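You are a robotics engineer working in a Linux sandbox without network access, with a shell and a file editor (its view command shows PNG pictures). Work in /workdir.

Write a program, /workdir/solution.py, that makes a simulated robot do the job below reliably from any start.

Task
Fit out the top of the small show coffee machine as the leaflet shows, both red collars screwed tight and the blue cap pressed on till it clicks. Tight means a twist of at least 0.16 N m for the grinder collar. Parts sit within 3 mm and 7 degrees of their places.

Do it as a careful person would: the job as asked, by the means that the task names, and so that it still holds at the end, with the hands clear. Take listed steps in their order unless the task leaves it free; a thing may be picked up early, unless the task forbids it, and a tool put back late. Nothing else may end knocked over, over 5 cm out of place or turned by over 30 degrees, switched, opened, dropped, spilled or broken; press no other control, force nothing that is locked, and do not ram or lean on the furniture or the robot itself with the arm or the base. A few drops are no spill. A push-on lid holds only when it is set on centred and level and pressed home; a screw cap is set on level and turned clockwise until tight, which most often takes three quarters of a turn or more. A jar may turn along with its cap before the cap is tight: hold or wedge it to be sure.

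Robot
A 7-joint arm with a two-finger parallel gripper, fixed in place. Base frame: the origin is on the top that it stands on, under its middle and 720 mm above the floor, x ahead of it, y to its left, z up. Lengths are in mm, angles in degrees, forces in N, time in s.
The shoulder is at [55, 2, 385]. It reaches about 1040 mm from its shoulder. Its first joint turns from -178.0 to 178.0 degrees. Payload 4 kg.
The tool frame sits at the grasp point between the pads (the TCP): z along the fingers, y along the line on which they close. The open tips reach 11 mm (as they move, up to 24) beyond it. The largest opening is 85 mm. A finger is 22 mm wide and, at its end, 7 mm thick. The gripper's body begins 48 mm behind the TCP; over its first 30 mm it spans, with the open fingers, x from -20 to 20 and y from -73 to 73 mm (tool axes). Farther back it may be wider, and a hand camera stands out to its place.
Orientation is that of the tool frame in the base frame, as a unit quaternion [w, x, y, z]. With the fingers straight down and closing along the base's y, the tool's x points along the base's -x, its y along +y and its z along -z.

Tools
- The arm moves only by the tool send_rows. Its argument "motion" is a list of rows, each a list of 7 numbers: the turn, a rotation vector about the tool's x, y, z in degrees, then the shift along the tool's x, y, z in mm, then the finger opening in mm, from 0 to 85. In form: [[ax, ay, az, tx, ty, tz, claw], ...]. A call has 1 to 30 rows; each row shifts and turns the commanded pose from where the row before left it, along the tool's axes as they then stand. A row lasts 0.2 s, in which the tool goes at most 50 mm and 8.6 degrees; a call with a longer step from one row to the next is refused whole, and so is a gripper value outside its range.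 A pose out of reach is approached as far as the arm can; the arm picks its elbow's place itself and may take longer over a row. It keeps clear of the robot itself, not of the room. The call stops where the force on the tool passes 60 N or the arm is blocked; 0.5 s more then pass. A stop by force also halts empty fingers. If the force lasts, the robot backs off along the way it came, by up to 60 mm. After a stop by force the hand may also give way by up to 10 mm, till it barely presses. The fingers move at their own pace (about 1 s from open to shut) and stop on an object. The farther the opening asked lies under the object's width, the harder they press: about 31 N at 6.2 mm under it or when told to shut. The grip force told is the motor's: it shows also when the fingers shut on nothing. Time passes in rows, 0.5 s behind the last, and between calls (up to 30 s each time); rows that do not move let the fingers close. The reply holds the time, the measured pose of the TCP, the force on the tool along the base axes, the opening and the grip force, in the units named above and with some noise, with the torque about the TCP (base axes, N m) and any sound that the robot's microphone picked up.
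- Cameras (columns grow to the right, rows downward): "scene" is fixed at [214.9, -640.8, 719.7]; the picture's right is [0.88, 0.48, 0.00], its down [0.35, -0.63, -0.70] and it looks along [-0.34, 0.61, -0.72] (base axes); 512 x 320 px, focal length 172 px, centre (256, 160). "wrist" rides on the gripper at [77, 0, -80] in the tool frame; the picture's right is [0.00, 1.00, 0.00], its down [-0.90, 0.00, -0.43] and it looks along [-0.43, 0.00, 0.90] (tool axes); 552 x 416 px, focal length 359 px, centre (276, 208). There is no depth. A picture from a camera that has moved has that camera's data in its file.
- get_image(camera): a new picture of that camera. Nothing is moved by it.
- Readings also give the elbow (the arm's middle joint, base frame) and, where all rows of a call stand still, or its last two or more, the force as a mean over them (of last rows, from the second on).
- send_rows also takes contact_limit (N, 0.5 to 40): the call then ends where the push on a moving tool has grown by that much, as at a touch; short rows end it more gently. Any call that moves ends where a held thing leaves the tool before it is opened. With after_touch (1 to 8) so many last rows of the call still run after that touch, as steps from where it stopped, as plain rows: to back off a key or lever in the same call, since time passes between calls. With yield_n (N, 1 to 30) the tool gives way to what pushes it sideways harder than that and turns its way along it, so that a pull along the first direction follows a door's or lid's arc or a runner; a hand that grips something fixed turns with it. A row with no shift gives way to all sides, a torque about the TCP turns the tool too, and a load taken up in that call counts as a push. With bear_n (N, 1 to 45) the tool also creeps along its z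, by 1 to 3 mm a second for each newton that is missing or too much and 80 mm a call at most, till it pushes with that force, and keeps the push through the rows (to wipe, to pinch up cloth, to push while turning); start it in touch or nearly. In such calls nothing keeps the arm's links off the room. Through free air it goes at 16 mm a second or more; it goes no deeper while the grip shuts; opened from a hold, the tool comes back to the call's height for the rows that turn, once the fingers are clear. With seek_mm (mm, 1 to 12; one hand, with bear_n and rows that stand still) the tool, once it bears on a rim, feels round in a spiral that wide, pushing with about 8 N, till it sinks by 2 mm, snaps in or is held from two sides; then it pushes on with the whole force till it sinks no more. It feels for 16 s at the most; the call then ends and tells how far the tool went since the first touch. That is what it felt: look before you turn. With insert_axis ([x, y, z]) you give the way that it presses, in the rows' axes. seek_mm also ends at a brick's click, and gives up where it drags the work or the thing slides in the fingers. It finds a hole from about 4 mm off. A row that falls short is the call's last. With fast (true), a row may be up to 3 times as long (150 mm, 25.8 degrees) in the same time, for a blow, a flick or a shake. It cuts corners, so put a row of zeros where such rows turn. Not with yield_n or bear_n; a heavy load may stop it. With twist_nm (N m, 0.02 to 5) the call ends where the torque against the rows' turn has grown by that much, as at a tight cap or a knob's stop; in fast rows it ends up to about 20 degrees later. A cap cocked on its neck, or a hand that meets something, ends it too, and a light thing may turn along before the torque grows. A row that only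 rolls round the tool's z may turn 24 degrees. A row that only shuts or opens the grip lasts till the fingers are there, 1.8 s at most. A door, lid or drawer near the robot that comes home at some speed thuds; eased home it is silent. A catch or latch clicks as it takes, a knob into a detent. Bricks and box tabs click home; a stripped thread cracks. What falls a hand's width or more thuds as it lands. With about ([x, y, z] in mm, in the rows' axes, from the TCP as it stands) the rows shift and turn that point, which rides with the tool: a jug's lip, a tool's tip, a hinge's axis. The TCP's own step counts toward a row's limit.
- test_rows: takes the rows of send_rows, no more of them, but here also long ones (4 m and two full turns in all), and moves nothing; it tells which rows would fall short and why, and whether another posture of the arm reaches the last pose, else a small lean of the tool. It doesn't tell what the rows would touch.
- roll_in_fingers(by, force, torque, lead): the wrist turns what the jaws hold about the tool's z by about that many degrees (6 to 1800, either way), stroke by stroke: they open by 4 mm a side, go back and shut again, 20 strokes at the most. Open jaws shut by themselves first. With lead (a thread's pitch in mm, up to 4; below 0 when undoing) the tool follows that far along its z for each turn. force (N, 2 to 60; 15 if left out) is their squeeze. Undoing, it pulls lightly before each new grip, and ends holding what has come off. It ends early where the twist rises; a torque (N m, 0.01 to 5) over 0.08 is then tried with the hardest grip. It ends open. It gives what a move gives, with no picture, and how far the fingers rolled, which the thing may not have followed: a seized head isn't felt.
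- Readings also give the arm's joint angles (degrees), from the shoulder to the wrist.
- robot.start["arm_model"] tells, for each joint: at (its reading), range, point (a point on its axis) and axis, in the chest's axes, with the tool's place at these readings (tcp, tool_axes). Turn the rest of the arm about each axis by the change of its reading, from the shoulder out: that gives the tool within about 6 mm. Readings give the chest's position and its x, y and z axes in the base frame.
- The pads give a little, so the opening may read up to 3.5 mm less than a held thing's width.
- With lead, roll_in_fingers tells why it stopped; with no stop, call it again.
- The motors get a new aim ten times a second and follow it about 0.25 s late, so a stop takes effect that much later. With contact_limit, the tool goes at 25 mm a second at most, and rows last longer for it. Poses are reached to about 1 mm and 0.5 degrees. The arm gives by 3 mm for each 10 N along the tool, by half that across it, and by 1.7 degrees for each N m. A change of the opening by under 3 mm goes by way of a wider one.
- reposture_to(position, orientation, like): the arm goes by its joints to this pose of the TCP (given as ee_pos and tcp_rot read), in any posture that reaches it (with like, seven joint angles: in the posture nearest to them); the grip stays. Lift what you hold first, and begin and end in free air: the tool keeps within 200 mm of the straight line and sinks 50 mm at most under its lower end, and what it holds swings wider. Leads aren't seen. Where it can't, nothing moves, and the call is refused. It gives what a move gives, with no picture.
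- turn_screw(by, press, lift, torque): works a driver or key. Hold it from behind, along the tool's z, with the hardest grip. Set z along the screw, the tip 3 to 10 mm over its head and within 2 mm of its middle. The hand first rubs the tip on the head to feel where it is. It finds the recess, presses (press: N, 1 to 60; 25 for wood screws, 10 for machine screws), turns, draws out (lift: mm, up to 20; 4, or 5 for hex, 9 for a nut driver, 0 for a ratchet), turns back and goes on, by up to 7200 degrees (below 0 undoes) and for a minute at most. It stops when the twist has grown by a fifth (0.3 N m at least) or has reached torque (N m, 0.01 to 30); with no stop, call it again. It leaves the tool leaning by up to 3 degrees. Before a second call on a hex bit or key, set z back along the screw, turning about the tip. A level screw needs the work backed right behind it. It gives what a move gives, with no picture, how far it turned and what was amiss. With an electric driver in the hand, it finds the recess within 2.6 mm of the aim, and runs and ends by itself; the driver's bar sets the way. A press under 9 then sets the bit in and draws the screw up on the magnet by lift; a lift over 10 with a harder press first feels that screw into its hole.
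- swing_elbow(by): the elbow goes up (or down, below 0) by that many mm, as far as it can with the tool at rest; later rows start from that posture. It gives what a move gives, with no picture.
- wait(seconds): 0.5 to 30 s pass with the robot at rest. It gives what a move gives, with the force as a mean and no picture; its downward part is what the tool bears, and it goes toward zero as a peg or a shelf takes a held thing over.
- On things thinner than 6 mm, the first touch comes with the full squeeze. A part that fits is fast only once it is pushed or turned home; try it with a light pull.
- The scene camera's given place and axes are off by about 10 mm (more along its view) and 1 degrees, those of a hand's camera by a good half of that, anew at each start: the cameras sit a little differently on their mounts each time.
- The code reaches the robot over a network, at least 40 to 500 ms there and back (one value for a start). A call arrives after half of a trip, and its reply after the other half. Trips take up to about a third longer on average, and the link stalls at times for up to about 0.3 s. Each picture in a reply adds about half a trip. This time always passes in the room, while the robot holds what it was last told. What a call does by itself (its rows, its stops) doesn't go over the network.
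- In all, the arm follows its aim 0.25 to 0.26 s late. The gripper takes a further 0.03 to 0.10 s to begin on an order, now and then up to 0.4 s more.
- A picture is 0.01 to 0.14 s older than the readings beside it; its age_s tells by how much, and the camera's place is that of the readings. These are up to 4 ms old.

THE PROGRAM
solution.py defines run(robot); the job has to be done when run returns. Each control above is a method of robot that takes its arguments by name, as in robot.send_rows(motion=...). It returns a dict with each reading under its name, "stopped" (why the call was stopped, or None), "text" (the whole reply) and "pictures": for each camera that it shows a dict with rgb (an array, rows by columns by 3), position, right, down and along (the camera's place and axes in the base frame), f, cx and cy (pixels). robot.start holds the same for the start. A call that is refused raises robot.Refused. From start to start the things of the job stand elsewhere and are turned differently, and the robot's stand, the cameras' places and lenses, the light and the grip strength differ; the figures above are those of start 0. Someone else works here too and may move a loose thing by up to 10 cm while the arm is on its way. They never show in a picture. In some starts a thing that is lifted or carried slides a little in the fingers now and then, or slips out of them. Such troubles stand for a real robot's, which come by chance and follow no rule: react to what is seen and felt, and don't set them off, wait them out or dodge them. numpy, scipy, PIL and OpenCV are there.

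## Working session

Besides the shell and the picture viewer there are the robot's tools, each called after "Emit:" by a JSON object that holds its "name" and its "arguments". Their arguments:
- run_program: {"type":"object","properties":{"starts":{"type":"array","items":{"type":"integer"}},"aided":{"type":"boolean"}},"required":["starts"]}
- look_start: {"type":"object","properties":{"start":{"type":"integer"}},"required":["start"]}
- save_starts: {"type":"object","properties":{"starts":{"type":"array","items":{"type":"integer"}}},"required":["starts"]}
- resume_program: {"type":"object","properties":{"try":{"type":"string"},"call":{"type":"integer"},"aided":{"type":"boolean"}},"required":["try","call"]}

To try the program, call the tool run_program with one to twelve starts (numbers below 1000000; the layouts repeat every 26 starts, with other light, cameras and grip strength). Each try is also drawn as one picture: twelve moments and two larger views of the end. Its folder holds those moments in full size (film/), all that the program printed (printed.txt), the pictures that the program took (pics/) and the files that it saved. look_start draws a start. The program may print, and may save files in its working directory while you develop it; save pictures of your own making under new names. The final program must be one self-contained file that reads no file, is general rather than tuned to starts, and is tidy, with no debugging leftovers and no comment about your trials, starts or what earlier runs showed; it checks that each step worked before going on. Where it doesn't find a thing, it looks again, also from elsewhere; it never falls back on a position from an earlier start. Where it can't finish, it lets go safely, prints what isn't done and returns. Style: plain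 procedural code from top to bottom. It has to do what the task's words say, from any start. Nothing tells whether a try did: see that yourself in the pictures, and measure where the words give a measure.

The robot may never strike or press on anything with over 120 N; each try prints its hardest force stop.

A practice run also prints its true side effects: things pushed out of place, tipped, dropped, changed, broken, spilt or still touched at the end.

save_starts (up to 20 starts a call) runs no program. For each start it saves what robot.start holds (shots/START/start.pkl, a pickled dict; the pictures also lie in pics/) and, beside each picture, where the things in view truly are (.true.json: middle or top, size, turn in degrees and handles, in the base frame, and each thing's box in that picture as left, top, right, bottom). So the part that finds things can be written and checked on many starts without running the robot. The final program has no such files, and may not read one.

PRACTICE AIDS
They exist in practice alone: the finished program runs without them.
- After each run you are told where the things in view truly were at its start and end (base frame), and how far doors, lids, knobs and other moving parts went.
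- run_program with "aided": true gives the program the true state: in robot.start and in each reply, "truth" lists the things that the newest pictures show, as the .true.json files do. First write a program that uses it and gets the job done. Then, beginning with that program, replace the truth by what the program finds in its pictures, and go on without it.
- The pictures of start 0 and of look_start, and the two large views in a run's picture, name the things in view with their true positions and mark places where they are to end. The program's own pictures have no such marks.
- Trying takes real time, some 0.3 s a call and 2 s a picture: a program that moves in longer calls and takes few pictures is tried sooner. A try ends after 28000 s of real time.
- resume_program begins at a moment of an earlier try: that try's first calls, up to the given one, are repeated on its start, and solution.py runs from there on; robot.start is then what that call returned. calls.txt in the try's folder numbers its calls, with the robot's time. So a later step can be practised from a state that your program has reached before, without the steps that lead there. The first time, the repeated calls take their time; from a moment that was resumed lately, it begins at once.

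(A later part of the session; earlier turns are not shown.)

View /workdir/pics/all_scene0.png

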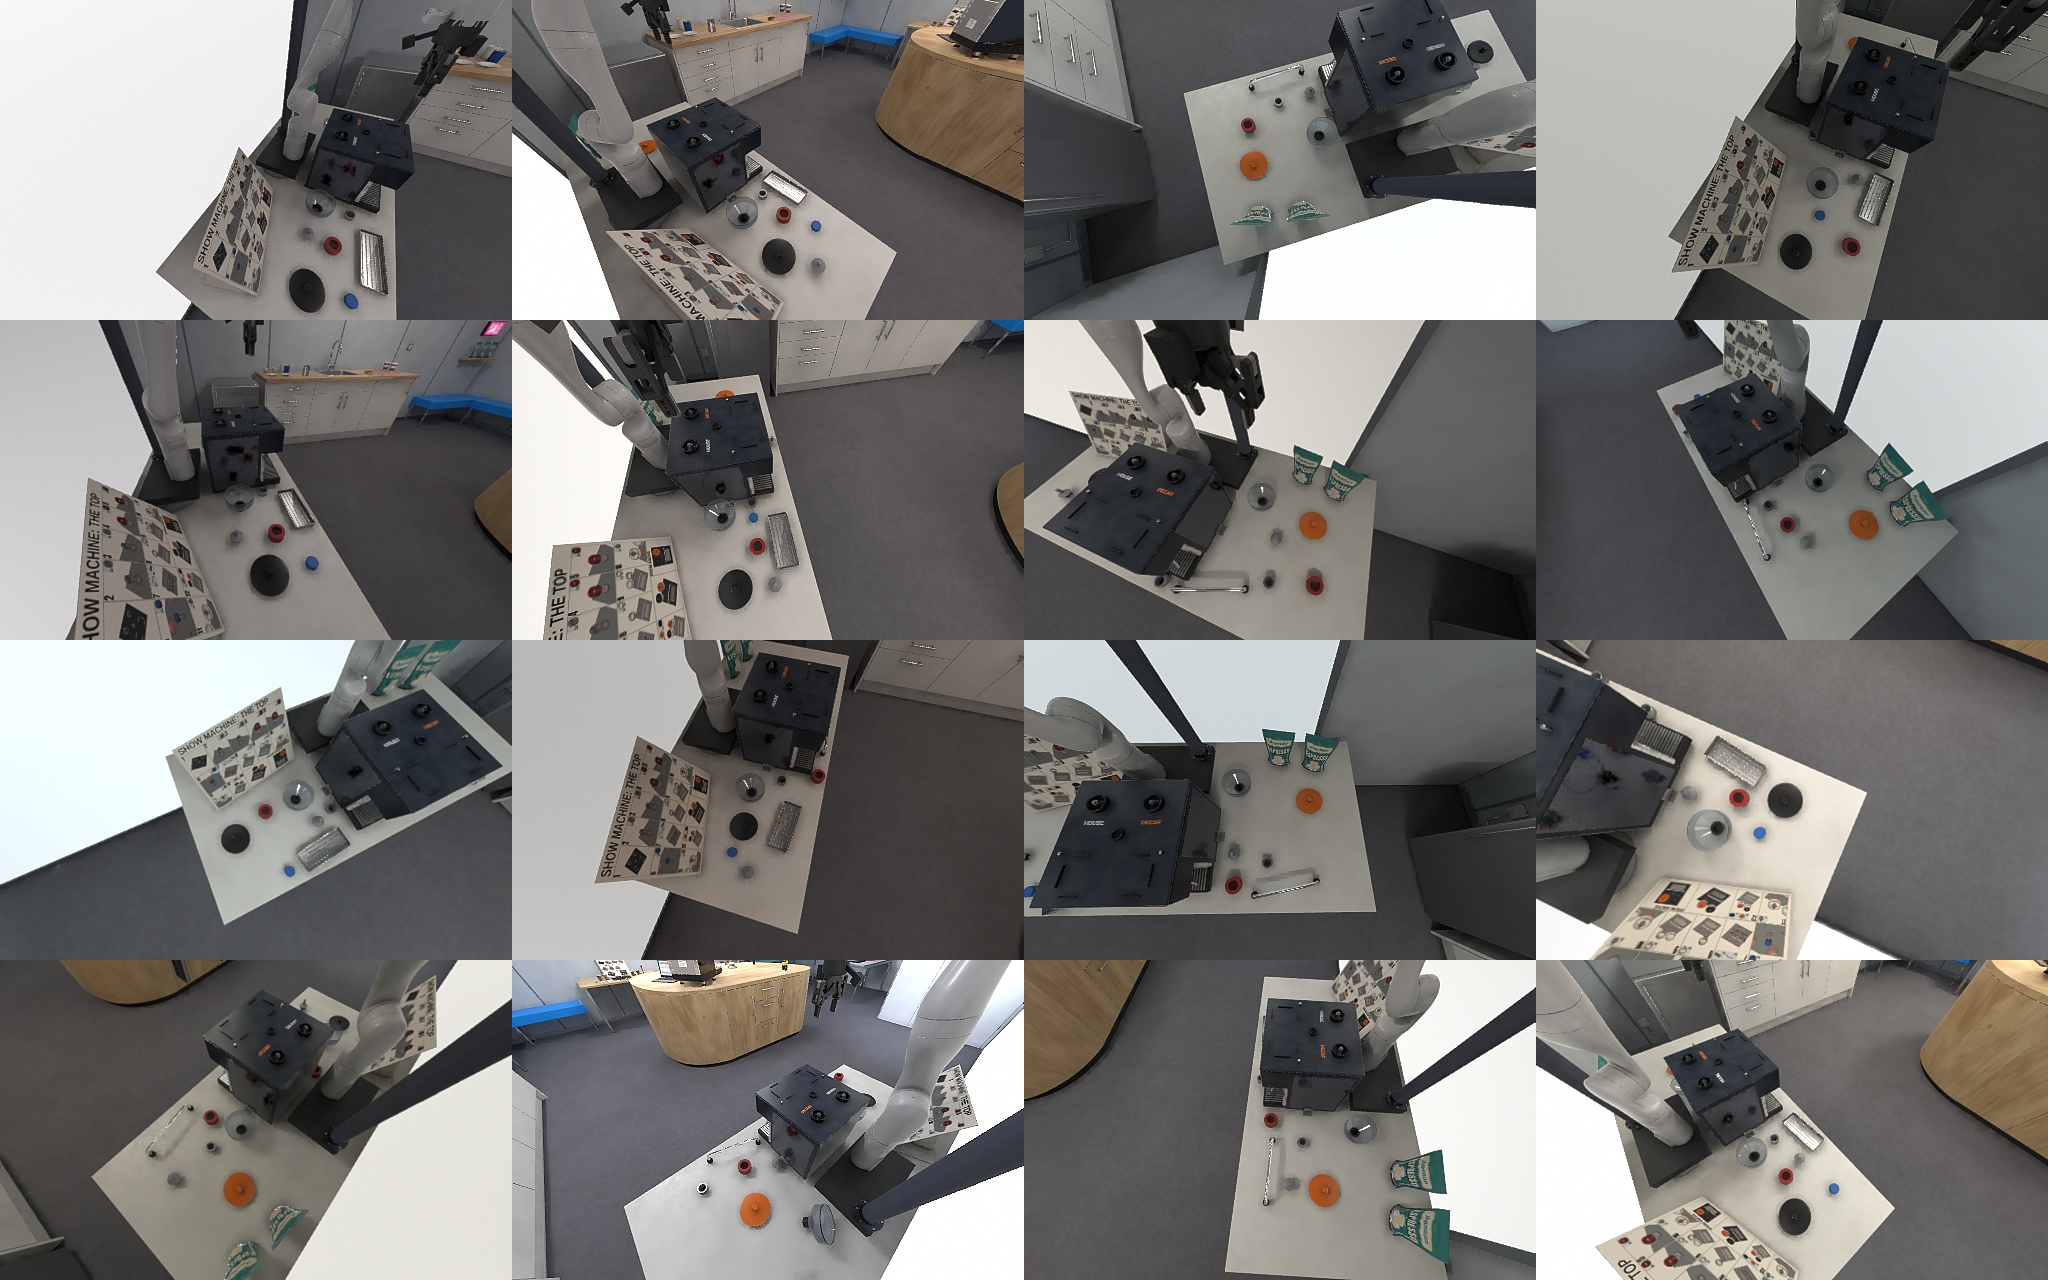

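View /workdir/pics/all_wrist0.png

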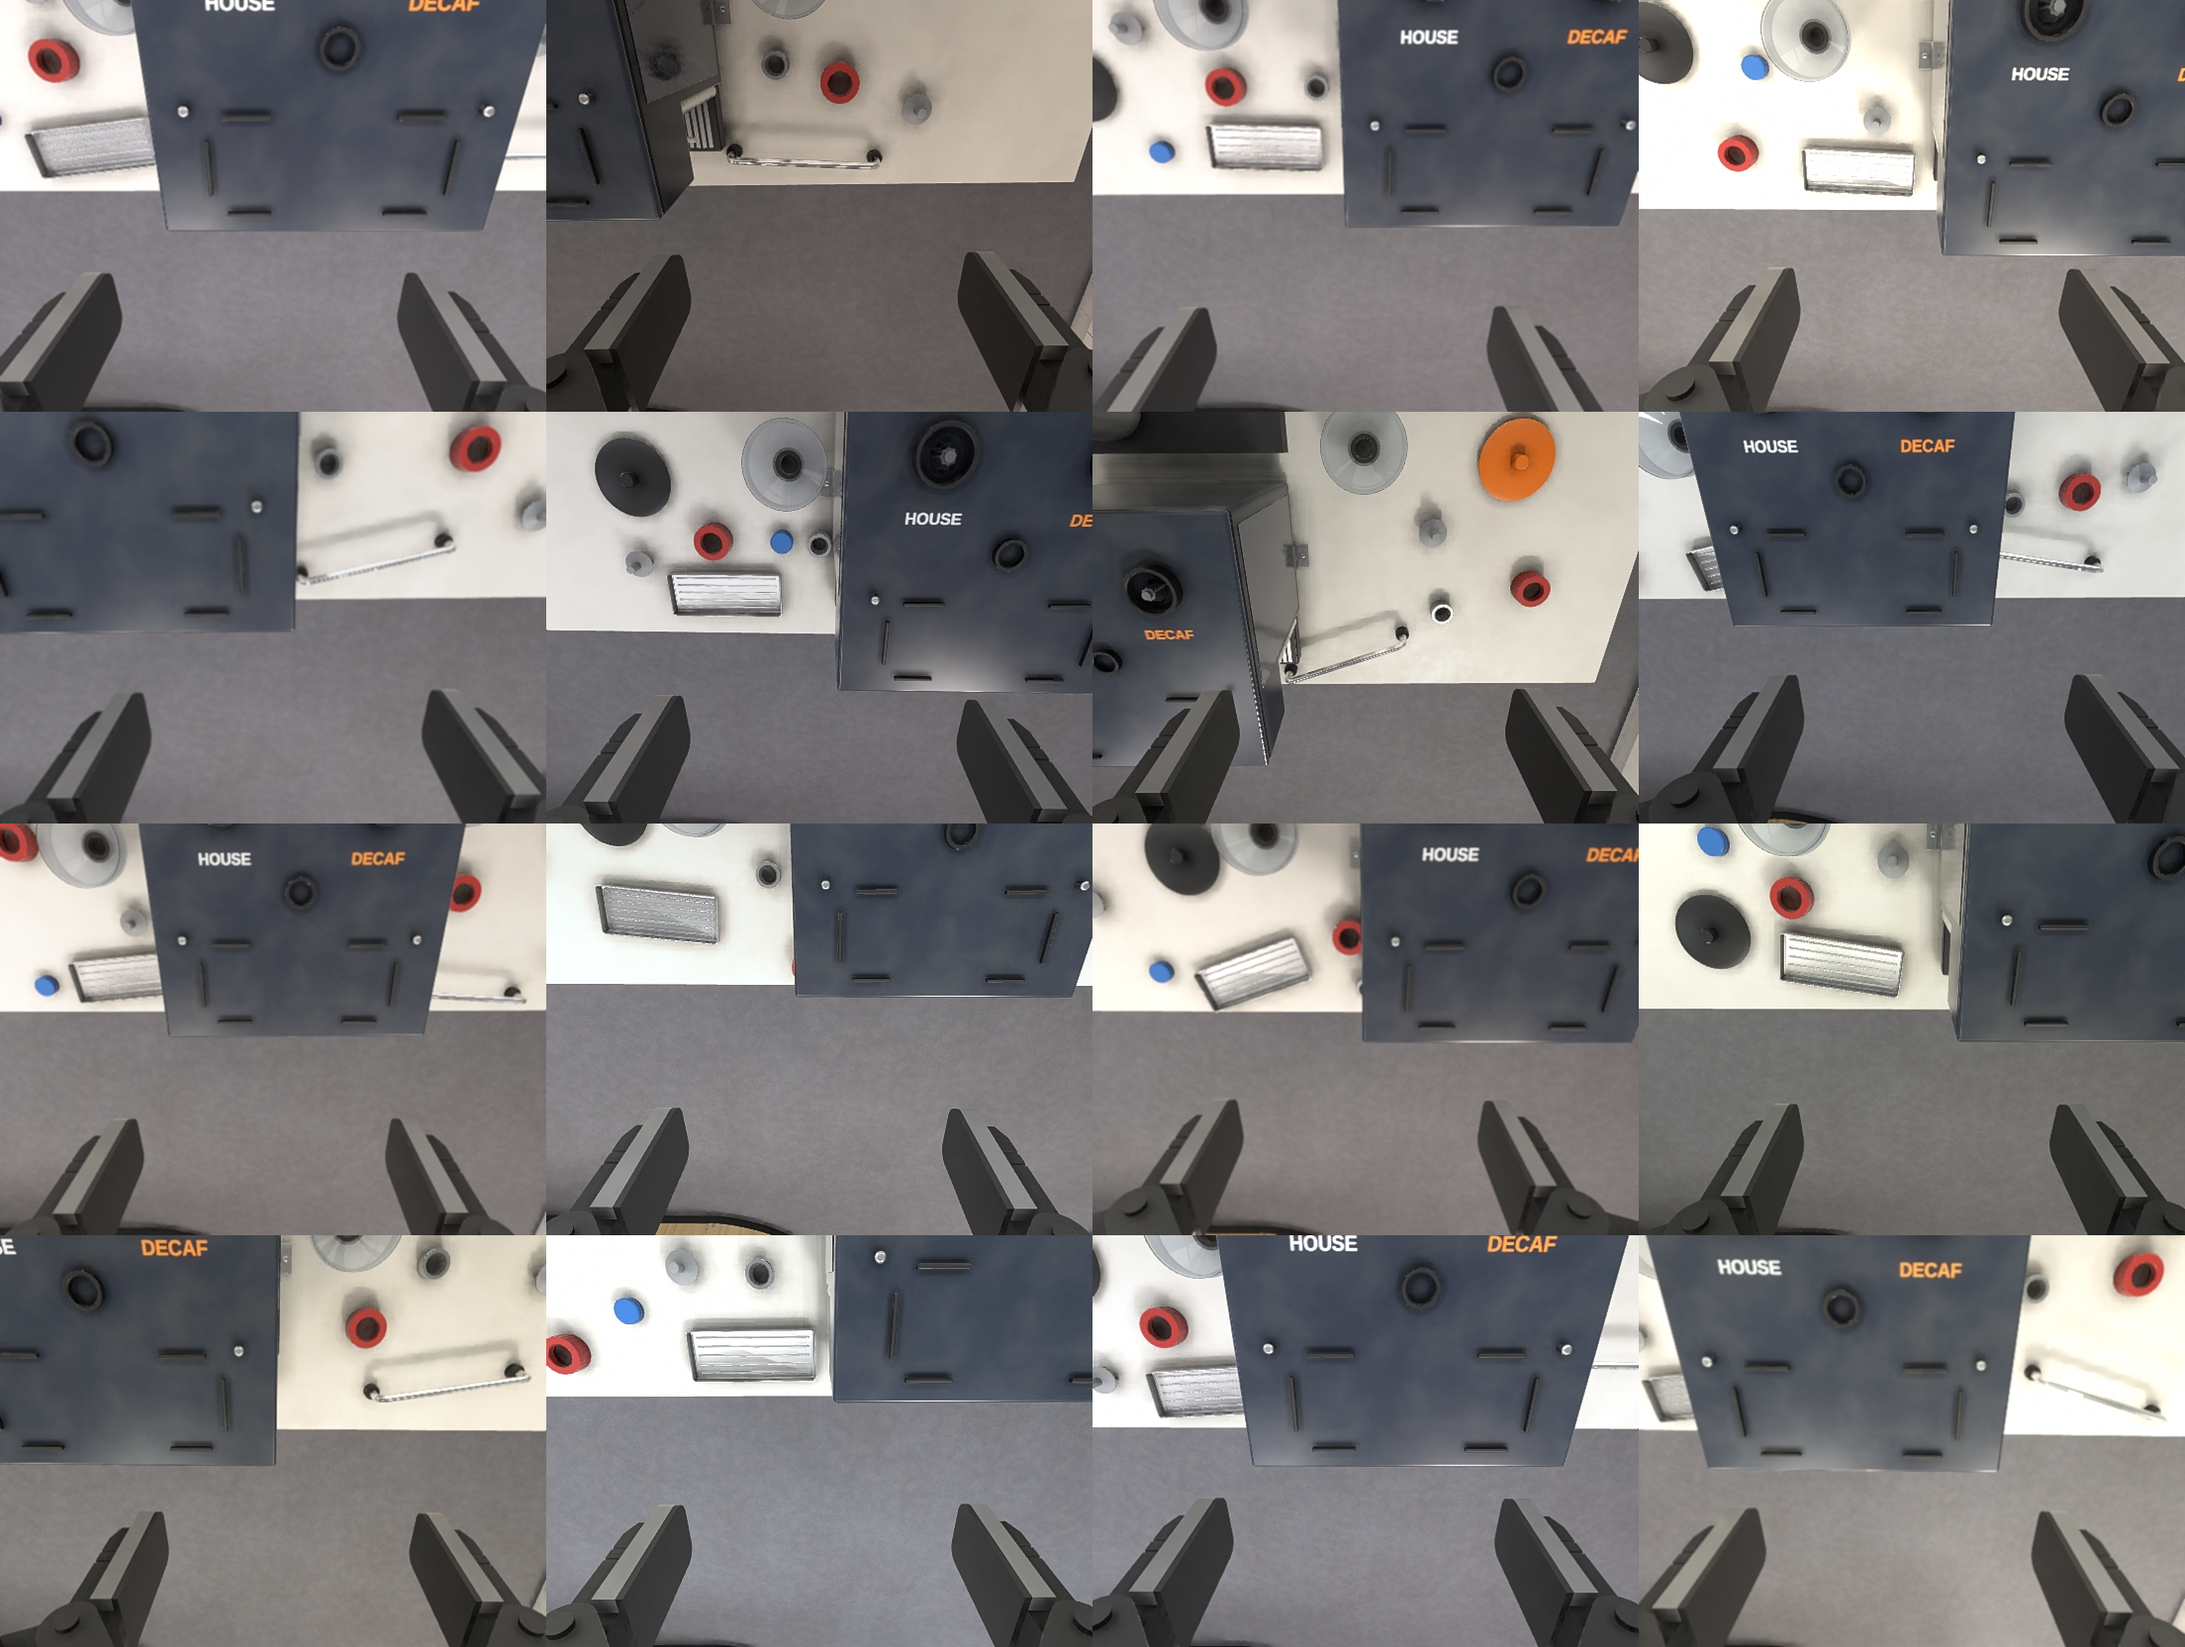

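```bash
cd /workdir; cat > lst2.py <<'E'
import json,pickle,sys,glob
import numpy as np
from collections import defaultdict
ss=sorted(int(p.split('/')[1]) for p in glob.glob('shots/*'))
L=defaultdict(dict)
for s in ss:
    t=json.load(open(f'shots/{s}/pics/000_scene.true.json'))['things']
    for x in t: L[s%26][(x['name'],tuple(x['centre']))]=x
N=defaultdict(list)
for s in range(26):
    for (n,c),x in L[s].items(): N[n].append((s,int(c[0]),int(c[1]),int(c[2]),int(x['yaw']),x['tilt']))
for n in N:
    print(n,len(N[n])); print('  ',N[n])
E
python3 lst2.py
python3 - <<'E'
from PIL import Image
im=Image.new('RGB',(2000,1400))
im.paste(Image.open('shots/4/pics/000_scene.png').crop((50,140,250,320)).resize((1000,900),Image.LANCZOS).rotate(-90,expand=True),(0,0))
im.paste(Image.open('shots/8/pics/000_scene.png').crop((150,30,350,210)).resize((1000,900),Image.LANCZOS),(1000,0))
im.save('pics/leaf0.png')
E
```

```text
cup warming pan 22
   [(0, 479, -293, 10, 97, 0), (1, 487, -330, 10, 96, 0), (2, 465, -253, 10, 88, 0), (3, 479, -277, 10, 87, 0), (4, 492, -200, 10, 92, 0), (5, 475, -391, 10, 90, 0), (7, 478, -202, 10, -77, 0), (8, 487, -252, 10, 95, 0), (9, 431, -349, 10, 85, 0), (10, 484, -251, 10, 109, 0), (11, 477, -259, 10, 81, 0), (13, 490, -216, 10, 90, 0), (14, 489, -246, 10, 93, 0), (15, 487, -243, 10, 97, 0), (16, 490, -296, 10, 87, 0), (17, 484, -280, 10, 86, 0), (18, 429, -365, 10, 65, 0), (19, 489, -216, 10, 89, 0), (20, 499, -296, 10, 91, 0), (21, 496, -271, 10, 93, 0), (24, 472, -109, 10, 84, 0), (25, 453, -227, 10, 93, 0)]
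cup rail 26
   [(0, 480, 398, 29, 89, 0), (1, 502, 224, 29, 87, 0), (2, 497, 382, 29, 92, 0), (3, 439, 516, 29, 118, 0), (3, 438, 517, 29, 119, 0), (4, 485, 391, 29, 103, 0), (4, 485, 390, 29, 103, 0), (5, 475, 300, 29, 90, 0), (6, 479, 281, 29, -70, 0), (7, 469, 328, 29, -99, 0), (8, 513, 370, 29, 86, 0), (9, 514, 158, 29, -88, 0), (10, 478, 522, 29, -80, 0), (12, 468, 531, 29, -81, 0), (13, 476, 340, 29, 73, 0), (14, 436, 462, 29, -92, 0), (15, 475, 430, 29, -107, 0), (16, 473, 432, 29, 104, 0), (17, 469, 543, 29, 97, 0), (18, 495, 256, 29, 85, 0), (19, 495, 410, 29, -90, 0), (20, 212, 232, 29, -1, 0), (21, 484, 410, 29, -100, 0), (22, 524, 432, 29, 89, 0), (23, 350, 230, 29, 6, 0), (24, 461, 407, 29, -127, 0)]
ring burr 42
   [(0, 383, -156, 12, 101, 0), (0, 386, 270, 12, -115, 0), (1, 387, -293, 12, 67, 0), (1, 360, 185, 12, -85, 0), (2, 362, -156, 12, 153, 0), (2, 390, 406, 12, 4, 0), (3, 145, -130, 12, 175, 0), (4, 387, -86, 12, 158, 0), (4, 341, 312, 12, 151, 0), (4, 341, 311, 12, 151, 0), (5, 381, -223, 12, -13, 0), (5, 372, 172, 12, 90, 0), (6, 517, 105, 12, -81, 0), (6, 390, 462, 12, 34, 0), (7, 380, 279, 12, -8, 0), (8, 362, -140, 12, -103, 0), (9, 366, -157, 12, -110, 0), (10, 505, -44, 12, 160, 0), (10, 388, 451, 12, 141, 0), (11, 512, 88, 12, -133, 0), (11, 547, 297, 12, 16, 0), (12, 291, 478, 12, 20, 0), (13, 371, -196, 12, -125, 0), (13, 413, 536, 12, -47, 0), (14, 308, 346, 12, -61, 0), (15, 360, -200, 12, -72, 0), (15, 309, 296, 12, 117, 0), (16, 469, -118, 12, 146, 0), (17, 372, -139, 12, 80, 0), (17, 396, 329, 12, 59, 0), (18, 220, -449, 12, 166, 0), (18, 385, 294, 12, 116, 0), (19, 523, -427, 12, 119, 0), (19, 418, 311, 12, 146, 0), (20, 491, 276, 12, 2, 0), (21, 66, 308, 12, 84, 0), (22, 426, 475, 12, -70, 0), (23, 487, -489, 12, -58, 0), (23, 337,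 585, 12, 139, 0), (24, 450, -285, 12, 14, 0), (24, 333, 465, 12, 178, 0), (25, 487, -399, 12, -5, 0)]
empty bean hopper 40
   [(0, 252, -196, 43, 77, 0), (1, 253, -324, 43, -171, 0), (1, 243, 214, 43, -78, 0), (2, 246, -298, 43, 0, 0), (2, 193, 287, 43, -127, 0), (3, 259, -328, 43, -3, 0), (4, 272, -154, 43, 79, 0), (4, 180, 320, 43, 0, 0), (5, 257, -271, 43, 39, 0), (5, 222, 252, 43, -25, 0), (6, 117, 321, 43, -78, 0), (7, 273, -253, 43, 78, 0), (7, 150, 316, 43, 80, 0), (8, 266, -256, 43, 89, 0), (9, 256, -251, 43, 84, 0), (10, 255, -200, 43, 90, 0), (10, 74, 324, 43, -28, 0), (11, 256, -303, 43, 176, 0), (12, 231, -293, 43, 87, 0), (12, 244, 348, 43, -68, 0), (13, 39, 295, 38, 18, 53), (14, 257, -205, 43, 77, 0), (14, 91, 293, 43, -157, 0), (15, 246, -220, 43, -172, 0), (15, 163, 288, 43, -32, 0), (16, 275, -254, 43, -6, 0), (16, 160, 281, 43, 112, 0), (17, 266, -249, 43, -4, 0), (18, 251, -288, 43, -125, 0), (18, 235, 229, 43, 163, 0), (19, 338, -221, 43, -14, 0), (19, 234, 333, 43, 176, 0), (20, 213, 359, 43, -68, 0), (21, 244, -192, 43, -16, 0), (21, 355, 289, 43, 67, 0), (22, 172, 279, 43, 2, 0), (23, 144, 361, 43, -82, 0), (24, 296, -136, 43, 88, 0), (24, 86, 290, 43, -46, 0), (25, 313, -194, 43, 108, 0)]
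finger guard 41
   [(0, 249, -319, 28, -158, 0), (0, 316, 381, 28, 139, 0), (1, 319, -624, 28, 158, 0), (1, 426, 401, 28, 3, 0), (2, 275, -439, 28, 177, 0), (2, 391, 263, 28, 167, 0), (3, 385, -241, 28, -18, 0), (3, 385, -240, 28, -18, 0), (4, 238, -292, 28, -161, 0), (4, 417, 634, 28, 155, 0), (4, 417, 633, 28, 155, 0), (5, 416, -531, 28, -3, 0), (5, 529, 80, 28, -10, 0), (6, 387, -525, 28, 129, 0), (6, 243, 433, 28, 40, 0), (7, 337, 485, 28, -114, 0), (8, 385, -219, 28, 169, 0), (9, 337, -557, 28, -23, 0), (10, 359, -501, 28, -131, 0), (10, 356, 321, 28, -63, 0), (11, 320, -170, 28, -74, 0), (12, 474, -450, 28, -57, 0), (12, 308, 650, 28, 176, 0), (13, 363, -305, 28, 29, 0), (13, 296, 241, 28, 17, 0), (14, 466, -419, 28, -98, 0), (14, 357, 512, 28, 145, 0), (15, 391, -340, 28, 6, 0), (16, 390, -237, 28, 173, 0), (16, 276, 367, 28, 78, 0), (17, 358, -513, 28, -160, 0), (17, 268, 486, 28, 44, 0), (18, 218, -577, 28, -140, 0), (19, 339, -518, 28, -114, 0), (19, 436, 585, 28, -22, 0), (20, 351, 413, 28, -112, 0), (21, 279, 469, 28, -171, 0), (22, 300, 242, 28, 39, 0), (23, 388, 408, 28, 98, 0), (24, 208, 390, 28, -94, 0), (25, 406, -431, 28, 11, 0)]
house lid 25
   [(0, 300, -492, 15, -81, 0), (1, 254, -509, 15, 175, 0), (2, 361, -550, 15, 14, 0), (3, 271, -585, 15, -101, 0), (4, 318, -428, 15, 89, 0), (4, 317, -429, 15, 89, 0), (5, 281, -519, 15, 95, 0), (6, 264, -458, 15, 14, 0), (8, 305, -546, 15, 149, 0), (9, 267, -396, 15, 92, 0), (10, 289, -339, 15, -176, 0), (11, 425, -462, 15, -87, 0), (12, 250, -481, 15, -161, 0), (13, 252, -447, 15, 37, 0), (14, 296, -438, 15, 73, 0), (15, 248, -492, 15, -83, 0), (16, 272, -428, 15, 93, 0), (17, 299, -398, 15, 0, 0), (18, 331, -580, 15, -174, 0), (19, 255, -400, 15, 90, 0), (20, 291, -509, 15, 146, 0), (22, 247, -459, 15, 71, 0),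 (23, 249, -419, 15, 93, 0), (24, 252, -437, 15, 65, 0), (25, 256, -503, 15, -17, 0)]
tablet chute cap 20
   [(0, 431, -456, 10, 115, 0), (1, 434, -539, 10, -73, 0), (2, 473, -441, 10, 23, 0), (3, 303, -433, 10, -128, 0), (4, 455, -428, 10, -31, 0), (5, 378, -287, 10, 78, 0), (8, 503, -409, 10, 4, 0), (9, 256, -506, 10, -43, 0), (10, 478, -419, 10, -32, 0), (11, 295, -430, 10, 21, 0), (13, 421, -400, 10, -30, 0), (15, 425, -511, 10, 46, 0), (16, 209, -120, 10, 37, 0), (17, 516, -437, 10, 165, 0), (18, 481, -623, 10, 175, 0), (19, 492, -507, 10, -173, 0), (21, 365, -284, 10, 80, 0), (23, 279, -535, 10, -108, 0), (24, 373, -278, 10, -91, 0), (25, 428, -518, 10, 17, 0)]
grinder collar 41
   [(0, 344, -318, 16, 100, 0), (1, 377, -423, 16, 73, 0), (1, 386, 281, 16, 18, 0), (2, 361, -304, 16, 86, 0), (2, 324, 559, 16, 17, 0), (3, 443, -485, 16, -16, 0), (4, 378, -306, 16, -165, 0), (4, 324, 520, 16, 82, 0), (5, 377, -401, 16, 82, 0), (5, 377, 339, 16, -61, 0), (6, 344, 615, 16, 136, 0), (7, 500, -449, 16, 64, 0), (7, 359, 391, 16, 4, 0), (8, 259, -391, 16, -132, 0), (8, 338, 340, 16, -73, 0), (9, 518, -94, 16, -170, 0), (10, 412, -74, 16, -131, 0), (10, 464, 329, 16, 50, 0), (11, 371, -324, 16, 91, 0), (12, 171, -104, 16, 64, 0), (12, 380, 389, 16, -116, 0), (13, 485, -510, 16, -137, 0), (13, 377, 354, 16, -7, 0), (14, 384, -300, 16, 108, 0), (14, 446, 260, 16, 156, 0), (15, 303, -363, 16, -99, 0), (15, 288, 448, 16, 73, 0), (16, 422, -470, 16, 30, 0), (16, 351, 448, 16, 106, 0), (17, 384, -239, 16, 163, 0), (18, 297, -431, 16, 99, 0), (19, 431, -407, 16, 163, 0), (19, 367, 395, 16, 152, 0), (20, 453, 372, 16, 92, 0), (21, 479, -468, 16, 98, 0), (21, 399, 424, 16, -167, 0), (22, 398, 287, 16, -71, 0), (23, 458, 501, 16, 174, 0), (24, 250, -305, 16, 59, 0), (24, 370, 592, 16, -175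, 0), (25, 250, -347, 16, -31, 0)]
decaf lid 22
   [(0, 322, 636, 15, -93, 0), (1, 154, 381, 15, -132, 0), (2, 158, 582, 15, -115, 0), (3, 151, 517, 15, -95, 0), (4, 191, 453, 15, 91, 0), (5, 317, 502, 15, -110, 0), (5, 317, 501, 15, -110, 0), (6, 136, 557, 15, 164, 0), (7, 106, 560, 15, -15, 0), (10, 133, 632, 15, -120, 0), (12, 102, 521, 15, -70, 0), (13, 218, 423, 15, 168, 0), (14, 223, 526, 15, -111, 0), (17, 259, 619, 15, 87, 0), (18, 125, 383, 15, 93, 0), (19, 147, 530, 15, -134, 0), (20, 140, 556, 15, 39, 0), (21, 104, 469, 15, 160, 0), (22, 204, 427, 15, 93, 0), (23, 116, 536, 15, -153, 0), (24, 178, 525, 15, -160, 0), (25, 155, 467, 15, 59, 0)]
```

View /workdir/pics/leaf0.png

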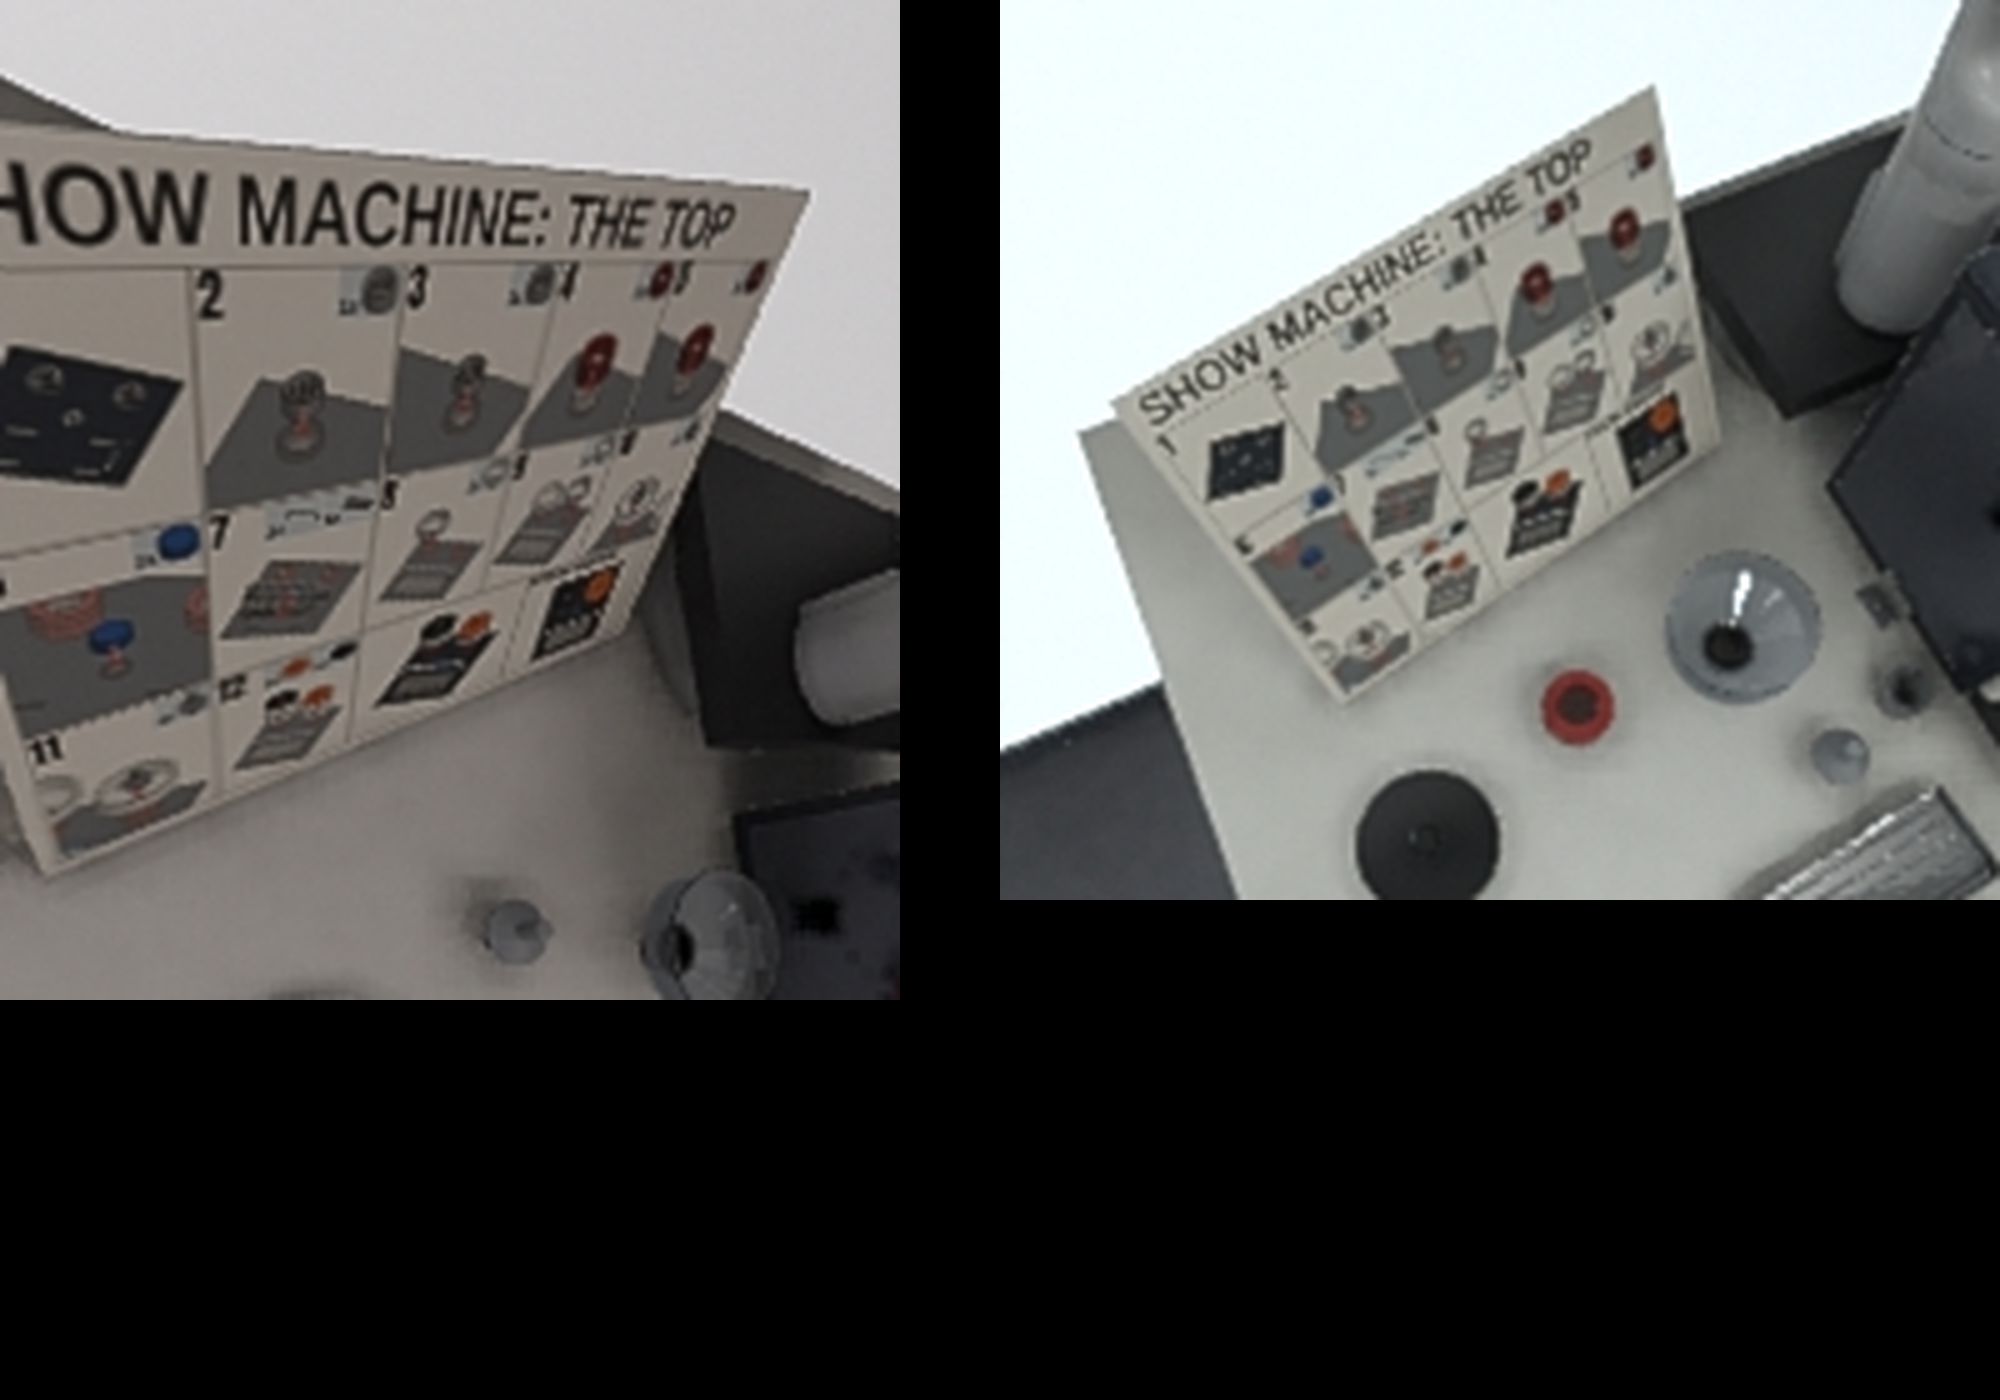

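```bash
cd /workdir; cat > g.py <<'E'
import pickle,numpy as np
def ray(p,u,v):
    d=np.array(p['along'])+np.array(p['right'])*(u-p['cx'])/p['f']+np.array(p['down'])*(v-p['cy'])/p['f']
    return np.array(p['position']),d
def onz(p,u,v,z):
    o,d=ray(p,u,v); return o+d*(z-o[2])/d[2]
def tri(rs):
    A=np.zeros((3,3));b=np.zeros(3)
    for o,d in rs:
        d=d/np.linalg.norm(d);M=np.eye(3)-np.outer(d,d);A+=M;b+=M@o
    return np.linalg.solve(A,b)
def S(s): return pickle.load(open(f'/workdir/shots/{s}/start.pkl','rb'))
E
python3 - <<'E'
from g import *
np.set_printoptions(precision=0,suppress=True)
p=S(0)['pictures']['scene']
for uv in [(259,294),(275,193),(157,271),(257,163),(300,178)]: print(uv,onz(p,*uv,0))
for z in (250,300,350): print(z,onz(p,239,148,z),onz(p,193,270,z))
p=S(8)['pictures']['scene']
for uv in [(218,170),(294,118),(166,116),(224,283)]: print(uv,onz(p,*uv,0))
for z in (250,300,350): print(z,onz(p,172,110,z),onz(p,281,47,z))
p=S(10)['pictures']['scene']
for uv in [(180,112),(324,102),(351,271),(255,125),(292,130)]: print(uv,onz(p,*uv,0))
print(S(10)['arm_model'])
E
python3 - <<'E'
from PIL import Image
im=Image.new('RGB',(2048,1280))
for i,s in enumerate((10,13,14,2)):
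    im.paste(Image.open(f'/workdir/shots/{s}/pics/000_scene.png').resize((1024,640),Image.LANCZOS),((i%2)*1024,(i//2)*640))
im.save('/workdir/pics/a.png')
E
```

```text
(259, 294) [ 186. -568.    0.]
(275, 193) [  69. -182.    0.]
(157, 271) [-166. -687.    0.]
(257, 163) [-106.  -47.   -0.]
(300, 178) [146. -32.   0.]
250 [ -99. -215.  250.] [  39. -629.  250.]
300 [ -66. -260.  300.] [  58. -630.  300.]
350 [ -32. -306.  350.] [  76. -631.  350.]
(218, 170) [ 165. -569.    0.]
(294, 118) [  83. -151.    0.]
(166, 116) [-187. -695.    0.]
(224, 283) [ 561. -703.    0.]
250 [   4. -603.  250.] [ -80. -174.  250.]
300 [  46. -592.  300.] [ -29. -208.  300.]
350 [  88. -581.  350.] [  22. -243.  350.]
(180, 112) [-95. 137.   0.]
(324, 102) [-144.  844.    0.]
(351, 271) [584. 842.   0.]
(255, 125) [-19. 500.   0.]
(292, 130) [ 10. 673.   0.]
{'at': [102.38, -28.53, 68.47, 81.17, 27.87, 107.88, 152.64], 'range': [[-175.0, 175.0], [-126.0, 126.0], [-175.0, 175.0], [2.0, 145.0], [-175.0, 175.0], [-117.0, 117.0], [-175.0, 175.0]], 'point': [[60.0, 0.0, -128.3], [65.2, 1.2, 0.0], [93.0, -95.6, 184.9], [111.2, -189.2, 372.5], [284.0, -93.6, 439.5], [373.4, -47.2, 472.2], [373.5, -47.0, 304.7]], 'axis': [[0.0, 0.0, 1.0], [-0.9767, -0.2145, 0.0], [-0.1025, 0.4666, -0.8785], [-0.5337, 0.7195, 0.4444], [-0.8453, -0.4367, -0.308], [-0.4589, 0.8885, -0.0004], [-0.0011, -0.0001, 1.0]], 'slides': [False, False, False, False, False, False, False], 'tcp': [373.7, -47.0, 162.7], 'tool_axes': [[-1.0, 0.0009, -0.0011], [0.0009, 1.0, 0.0001], [0.0011, 0.0001, -1.0]]}
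```

View /workdir/pics/a.png

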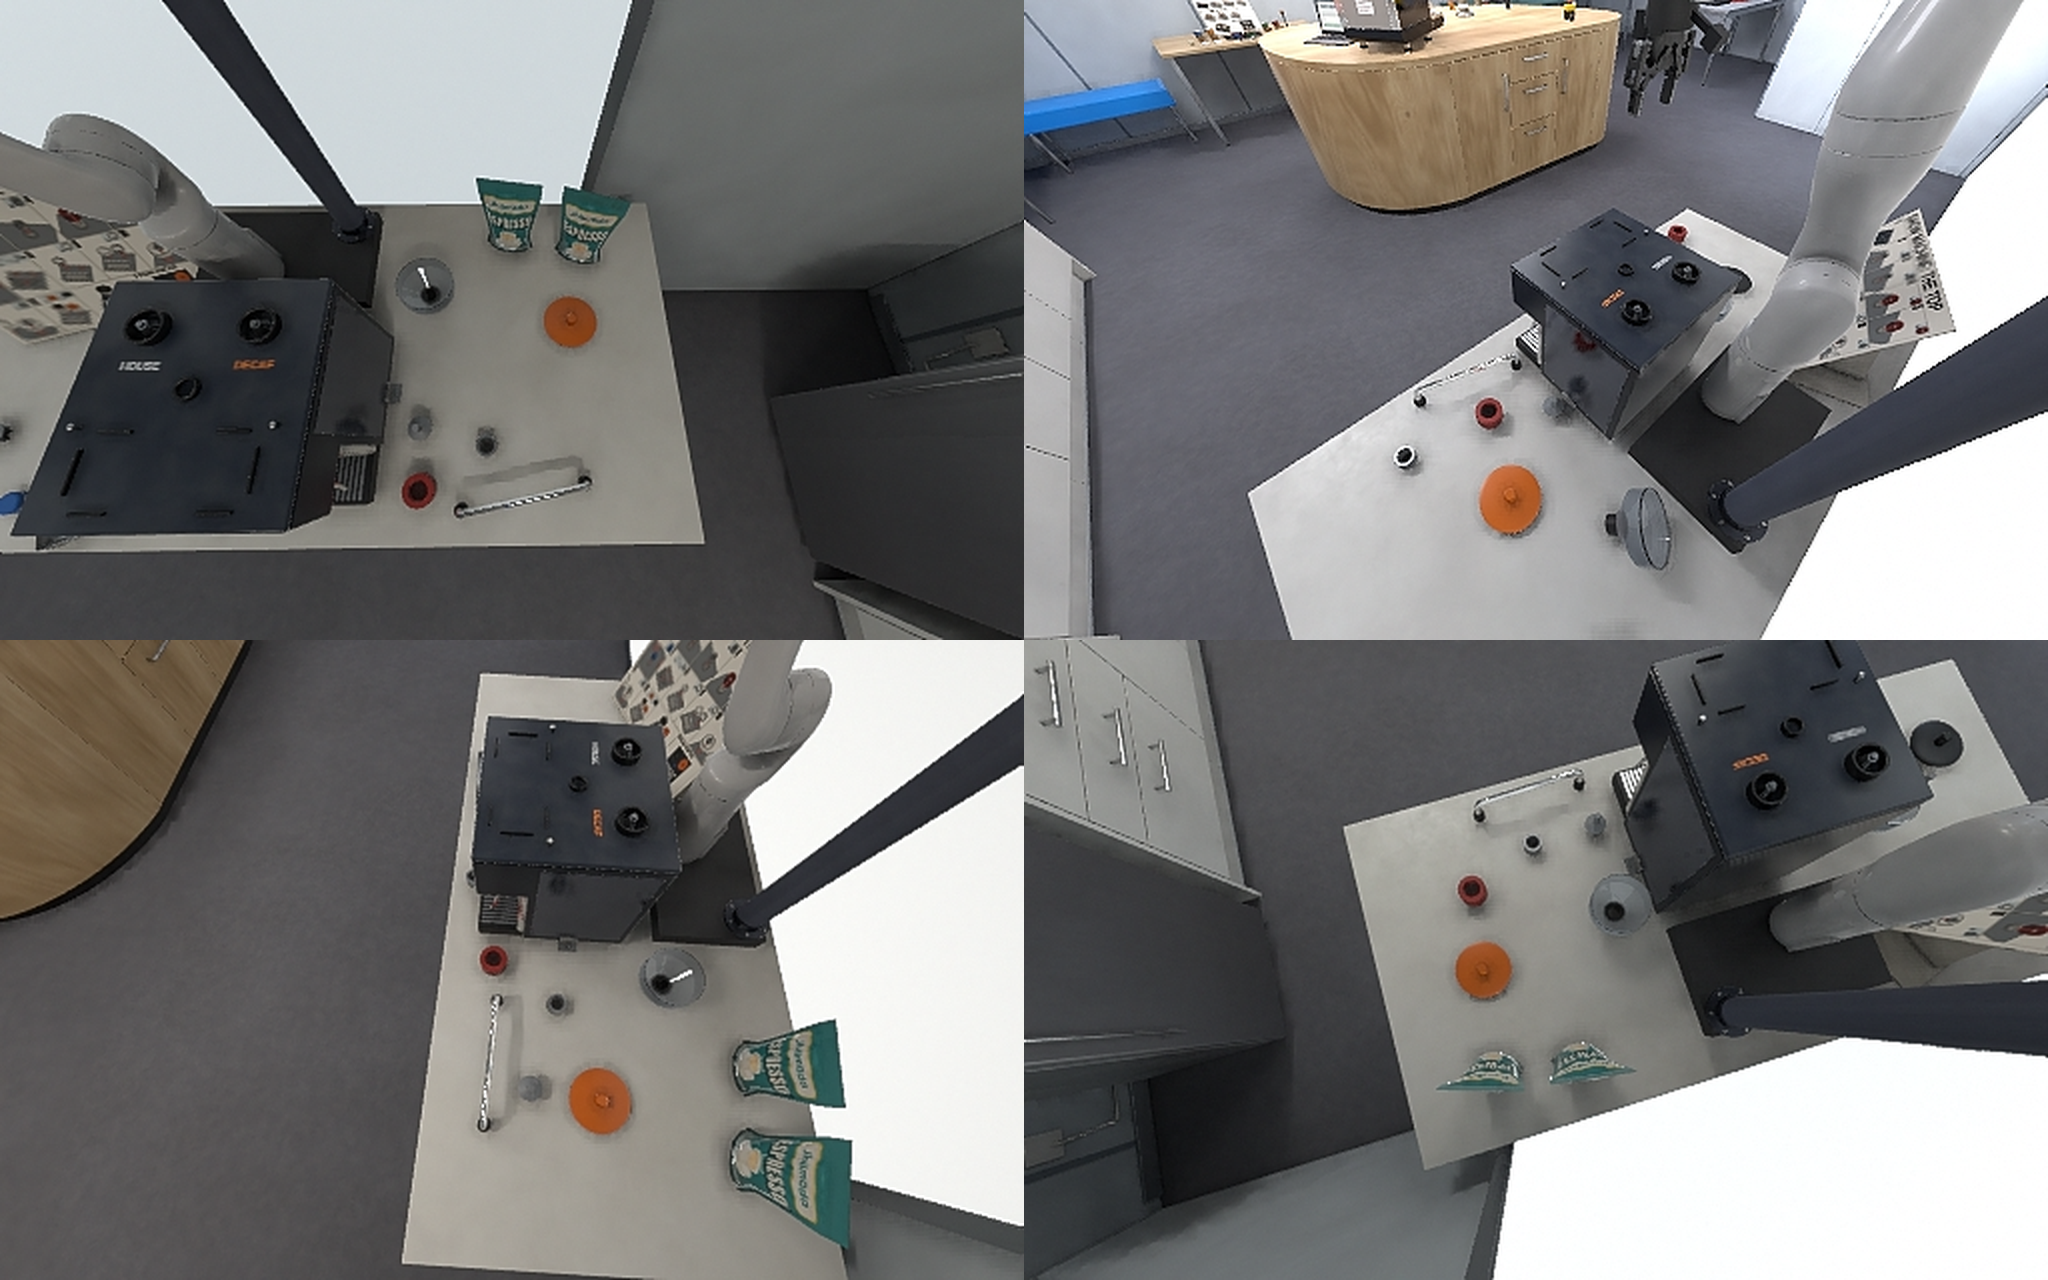

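```bash
cd /workdir; mkdir -p dev; cat > dev/xlib.py <<'E'
import numpy as np, pickle, time
from scipy.spatial.transform import Rotation as Rot
np.set_printoptions(precision=2,suppress=True,linewidth=160)
ST={}
def quatR(q): return Rot.from_quat([q[1],q[2],q[3],q[0]]).as_matrix()
def Rquat(R):
    q=Rot.from_matrix(R).as_quat(); return [q[3],q[0],q[1],q[2]]
DOWN=np.diag([-1.,1,-1])
def Rz(a): return Rot.from_euler('z',a,degrees=True).as_matrix()
def Ry(a): return Rot.from_euler('y',a,degrees=True).as_matrix()
def Rx(a): return Rot.from_euler('x',a,degrees=True).as_matrix()
def ori(yaw=0,pitch=0,roll=0): return Rz(yaw)@DOWN@Ry(pitch)@Rx(roll)
def note(r):
    if 'ee_pos' in r:
        ST['r']=r; ST['p']=np.array(r['ee_pos'],float); ST['R']=quatR(r['tcp_rot'])
    return r
def init(robot):
    ST['robot']=robot; ST['claw']=85; ST['shots']=[]; note(robot.start)
def rows_to(p0,R0,p,R,claw,step=45,ang=8):
    rv=Rot.from_matrix(R0.T@R).as_rotvec(degrees=True)
    n=max(1,int(np.ceil(max(np.linalg.norm(p-p0)/step,np.linalg.norm(rv)/ang))))
    rows=[];Rc=R0
    for i in range(n):
        rows.append([*map(float,rv/n),*map(float,Rc.T@(p-p0)/n),float(claw)])
        Rc=Rc@Rot.from_rotvec(rv/n,degrees=True).as_matrix()
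    return rows
def go(p,R=None,claw=None,step=45,ang=8,**kw):
    p=np.array(p,float)
    if R is None: R=ST['R']
    if claw is not None: ST['claw']=claw
    rows=rows_to(ST['p'],ST['R'],p,R,ST['claw'],step,ang)
    for i in range(0,len(rows),30):
        r=note(ST['robot'].send_rows(motion=rows[i:i+30],**kw))
        if r['stopped']: break
    print('go',p,'err',ST['p']-p,Rot.from_matrix(R.T@ST['R']).as_rotvec(degrees=True),'q',r['joint angles'],'F',r['ft_force'],'w',r['width'],'t',r['time_s'],r['stopped'] or '')
    return r
def snap(tag,r=None,cam='wrist'):
    if r is None: r=ST['robot'].get_image(camera=cam)
    ST['shots'].append(dict(tag=tag,pic=r['pictures'][cam],p=ST['p'],R=ST['R'],truth=r.get('truth'),q=ST['r']['joint angles'],width=ST['r']['width']))
    return r
def save(): pickle.dump(ST['shots'],open('shots.pkl','wb'))
CAM=np.array([77.,0,-80]); CAMAX=np.array([-.4308,0,.9024])
def lookpose(target,dist,R):
    return np.array(target,float)-R@(CAM+CAMAX*dist)
E
cat > dev/x1.py <<'E'
def run(robot):
    init(robot)
    print(robot.start['truth'])
    r=go([376,-200,520],ori(0)); print(r['text']); print(r.keys(), r['pictures'].keys())
    r=snap('a'); print(r['text'], r.keys())
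    go([340,-380,480],ori(-60))
    go([300,-380,400],ori(-164,-25))
    snap('leaf')
    R=ori(-164,-35)
    A=np.array([175,-568,0.]);B=np.array([75,-170,0.]);U=np.array([-130,-35,270.])
    go(lookpose((A+B)/2+U*.5,330,R),R); snap('leaf')
    for v,us in ((.72,(.17,.5,.83)),(.42,(.83,.5,.17)),(.18,(.17,.5,.83))):
        for u in us:
            R=ori(-164,-35 if v>.3 else -20)
            go(lookpose(A+(B-A)*u+U*v,175,R),R); snap('leaf')
    go([300,-380,450],ori(-164,0))
    go([340,-380,500],ori(-60))
    go([340,-100,520],ori(0,25)); snap('m')
    go([420,40,560],ori(0,25)); snap('m')
    go([420,40,650],ori(0,25)); snap('m')
    save()
E
cat dev/xlib.py dev/x1.py > solution.py
```

```text
(no output)
```

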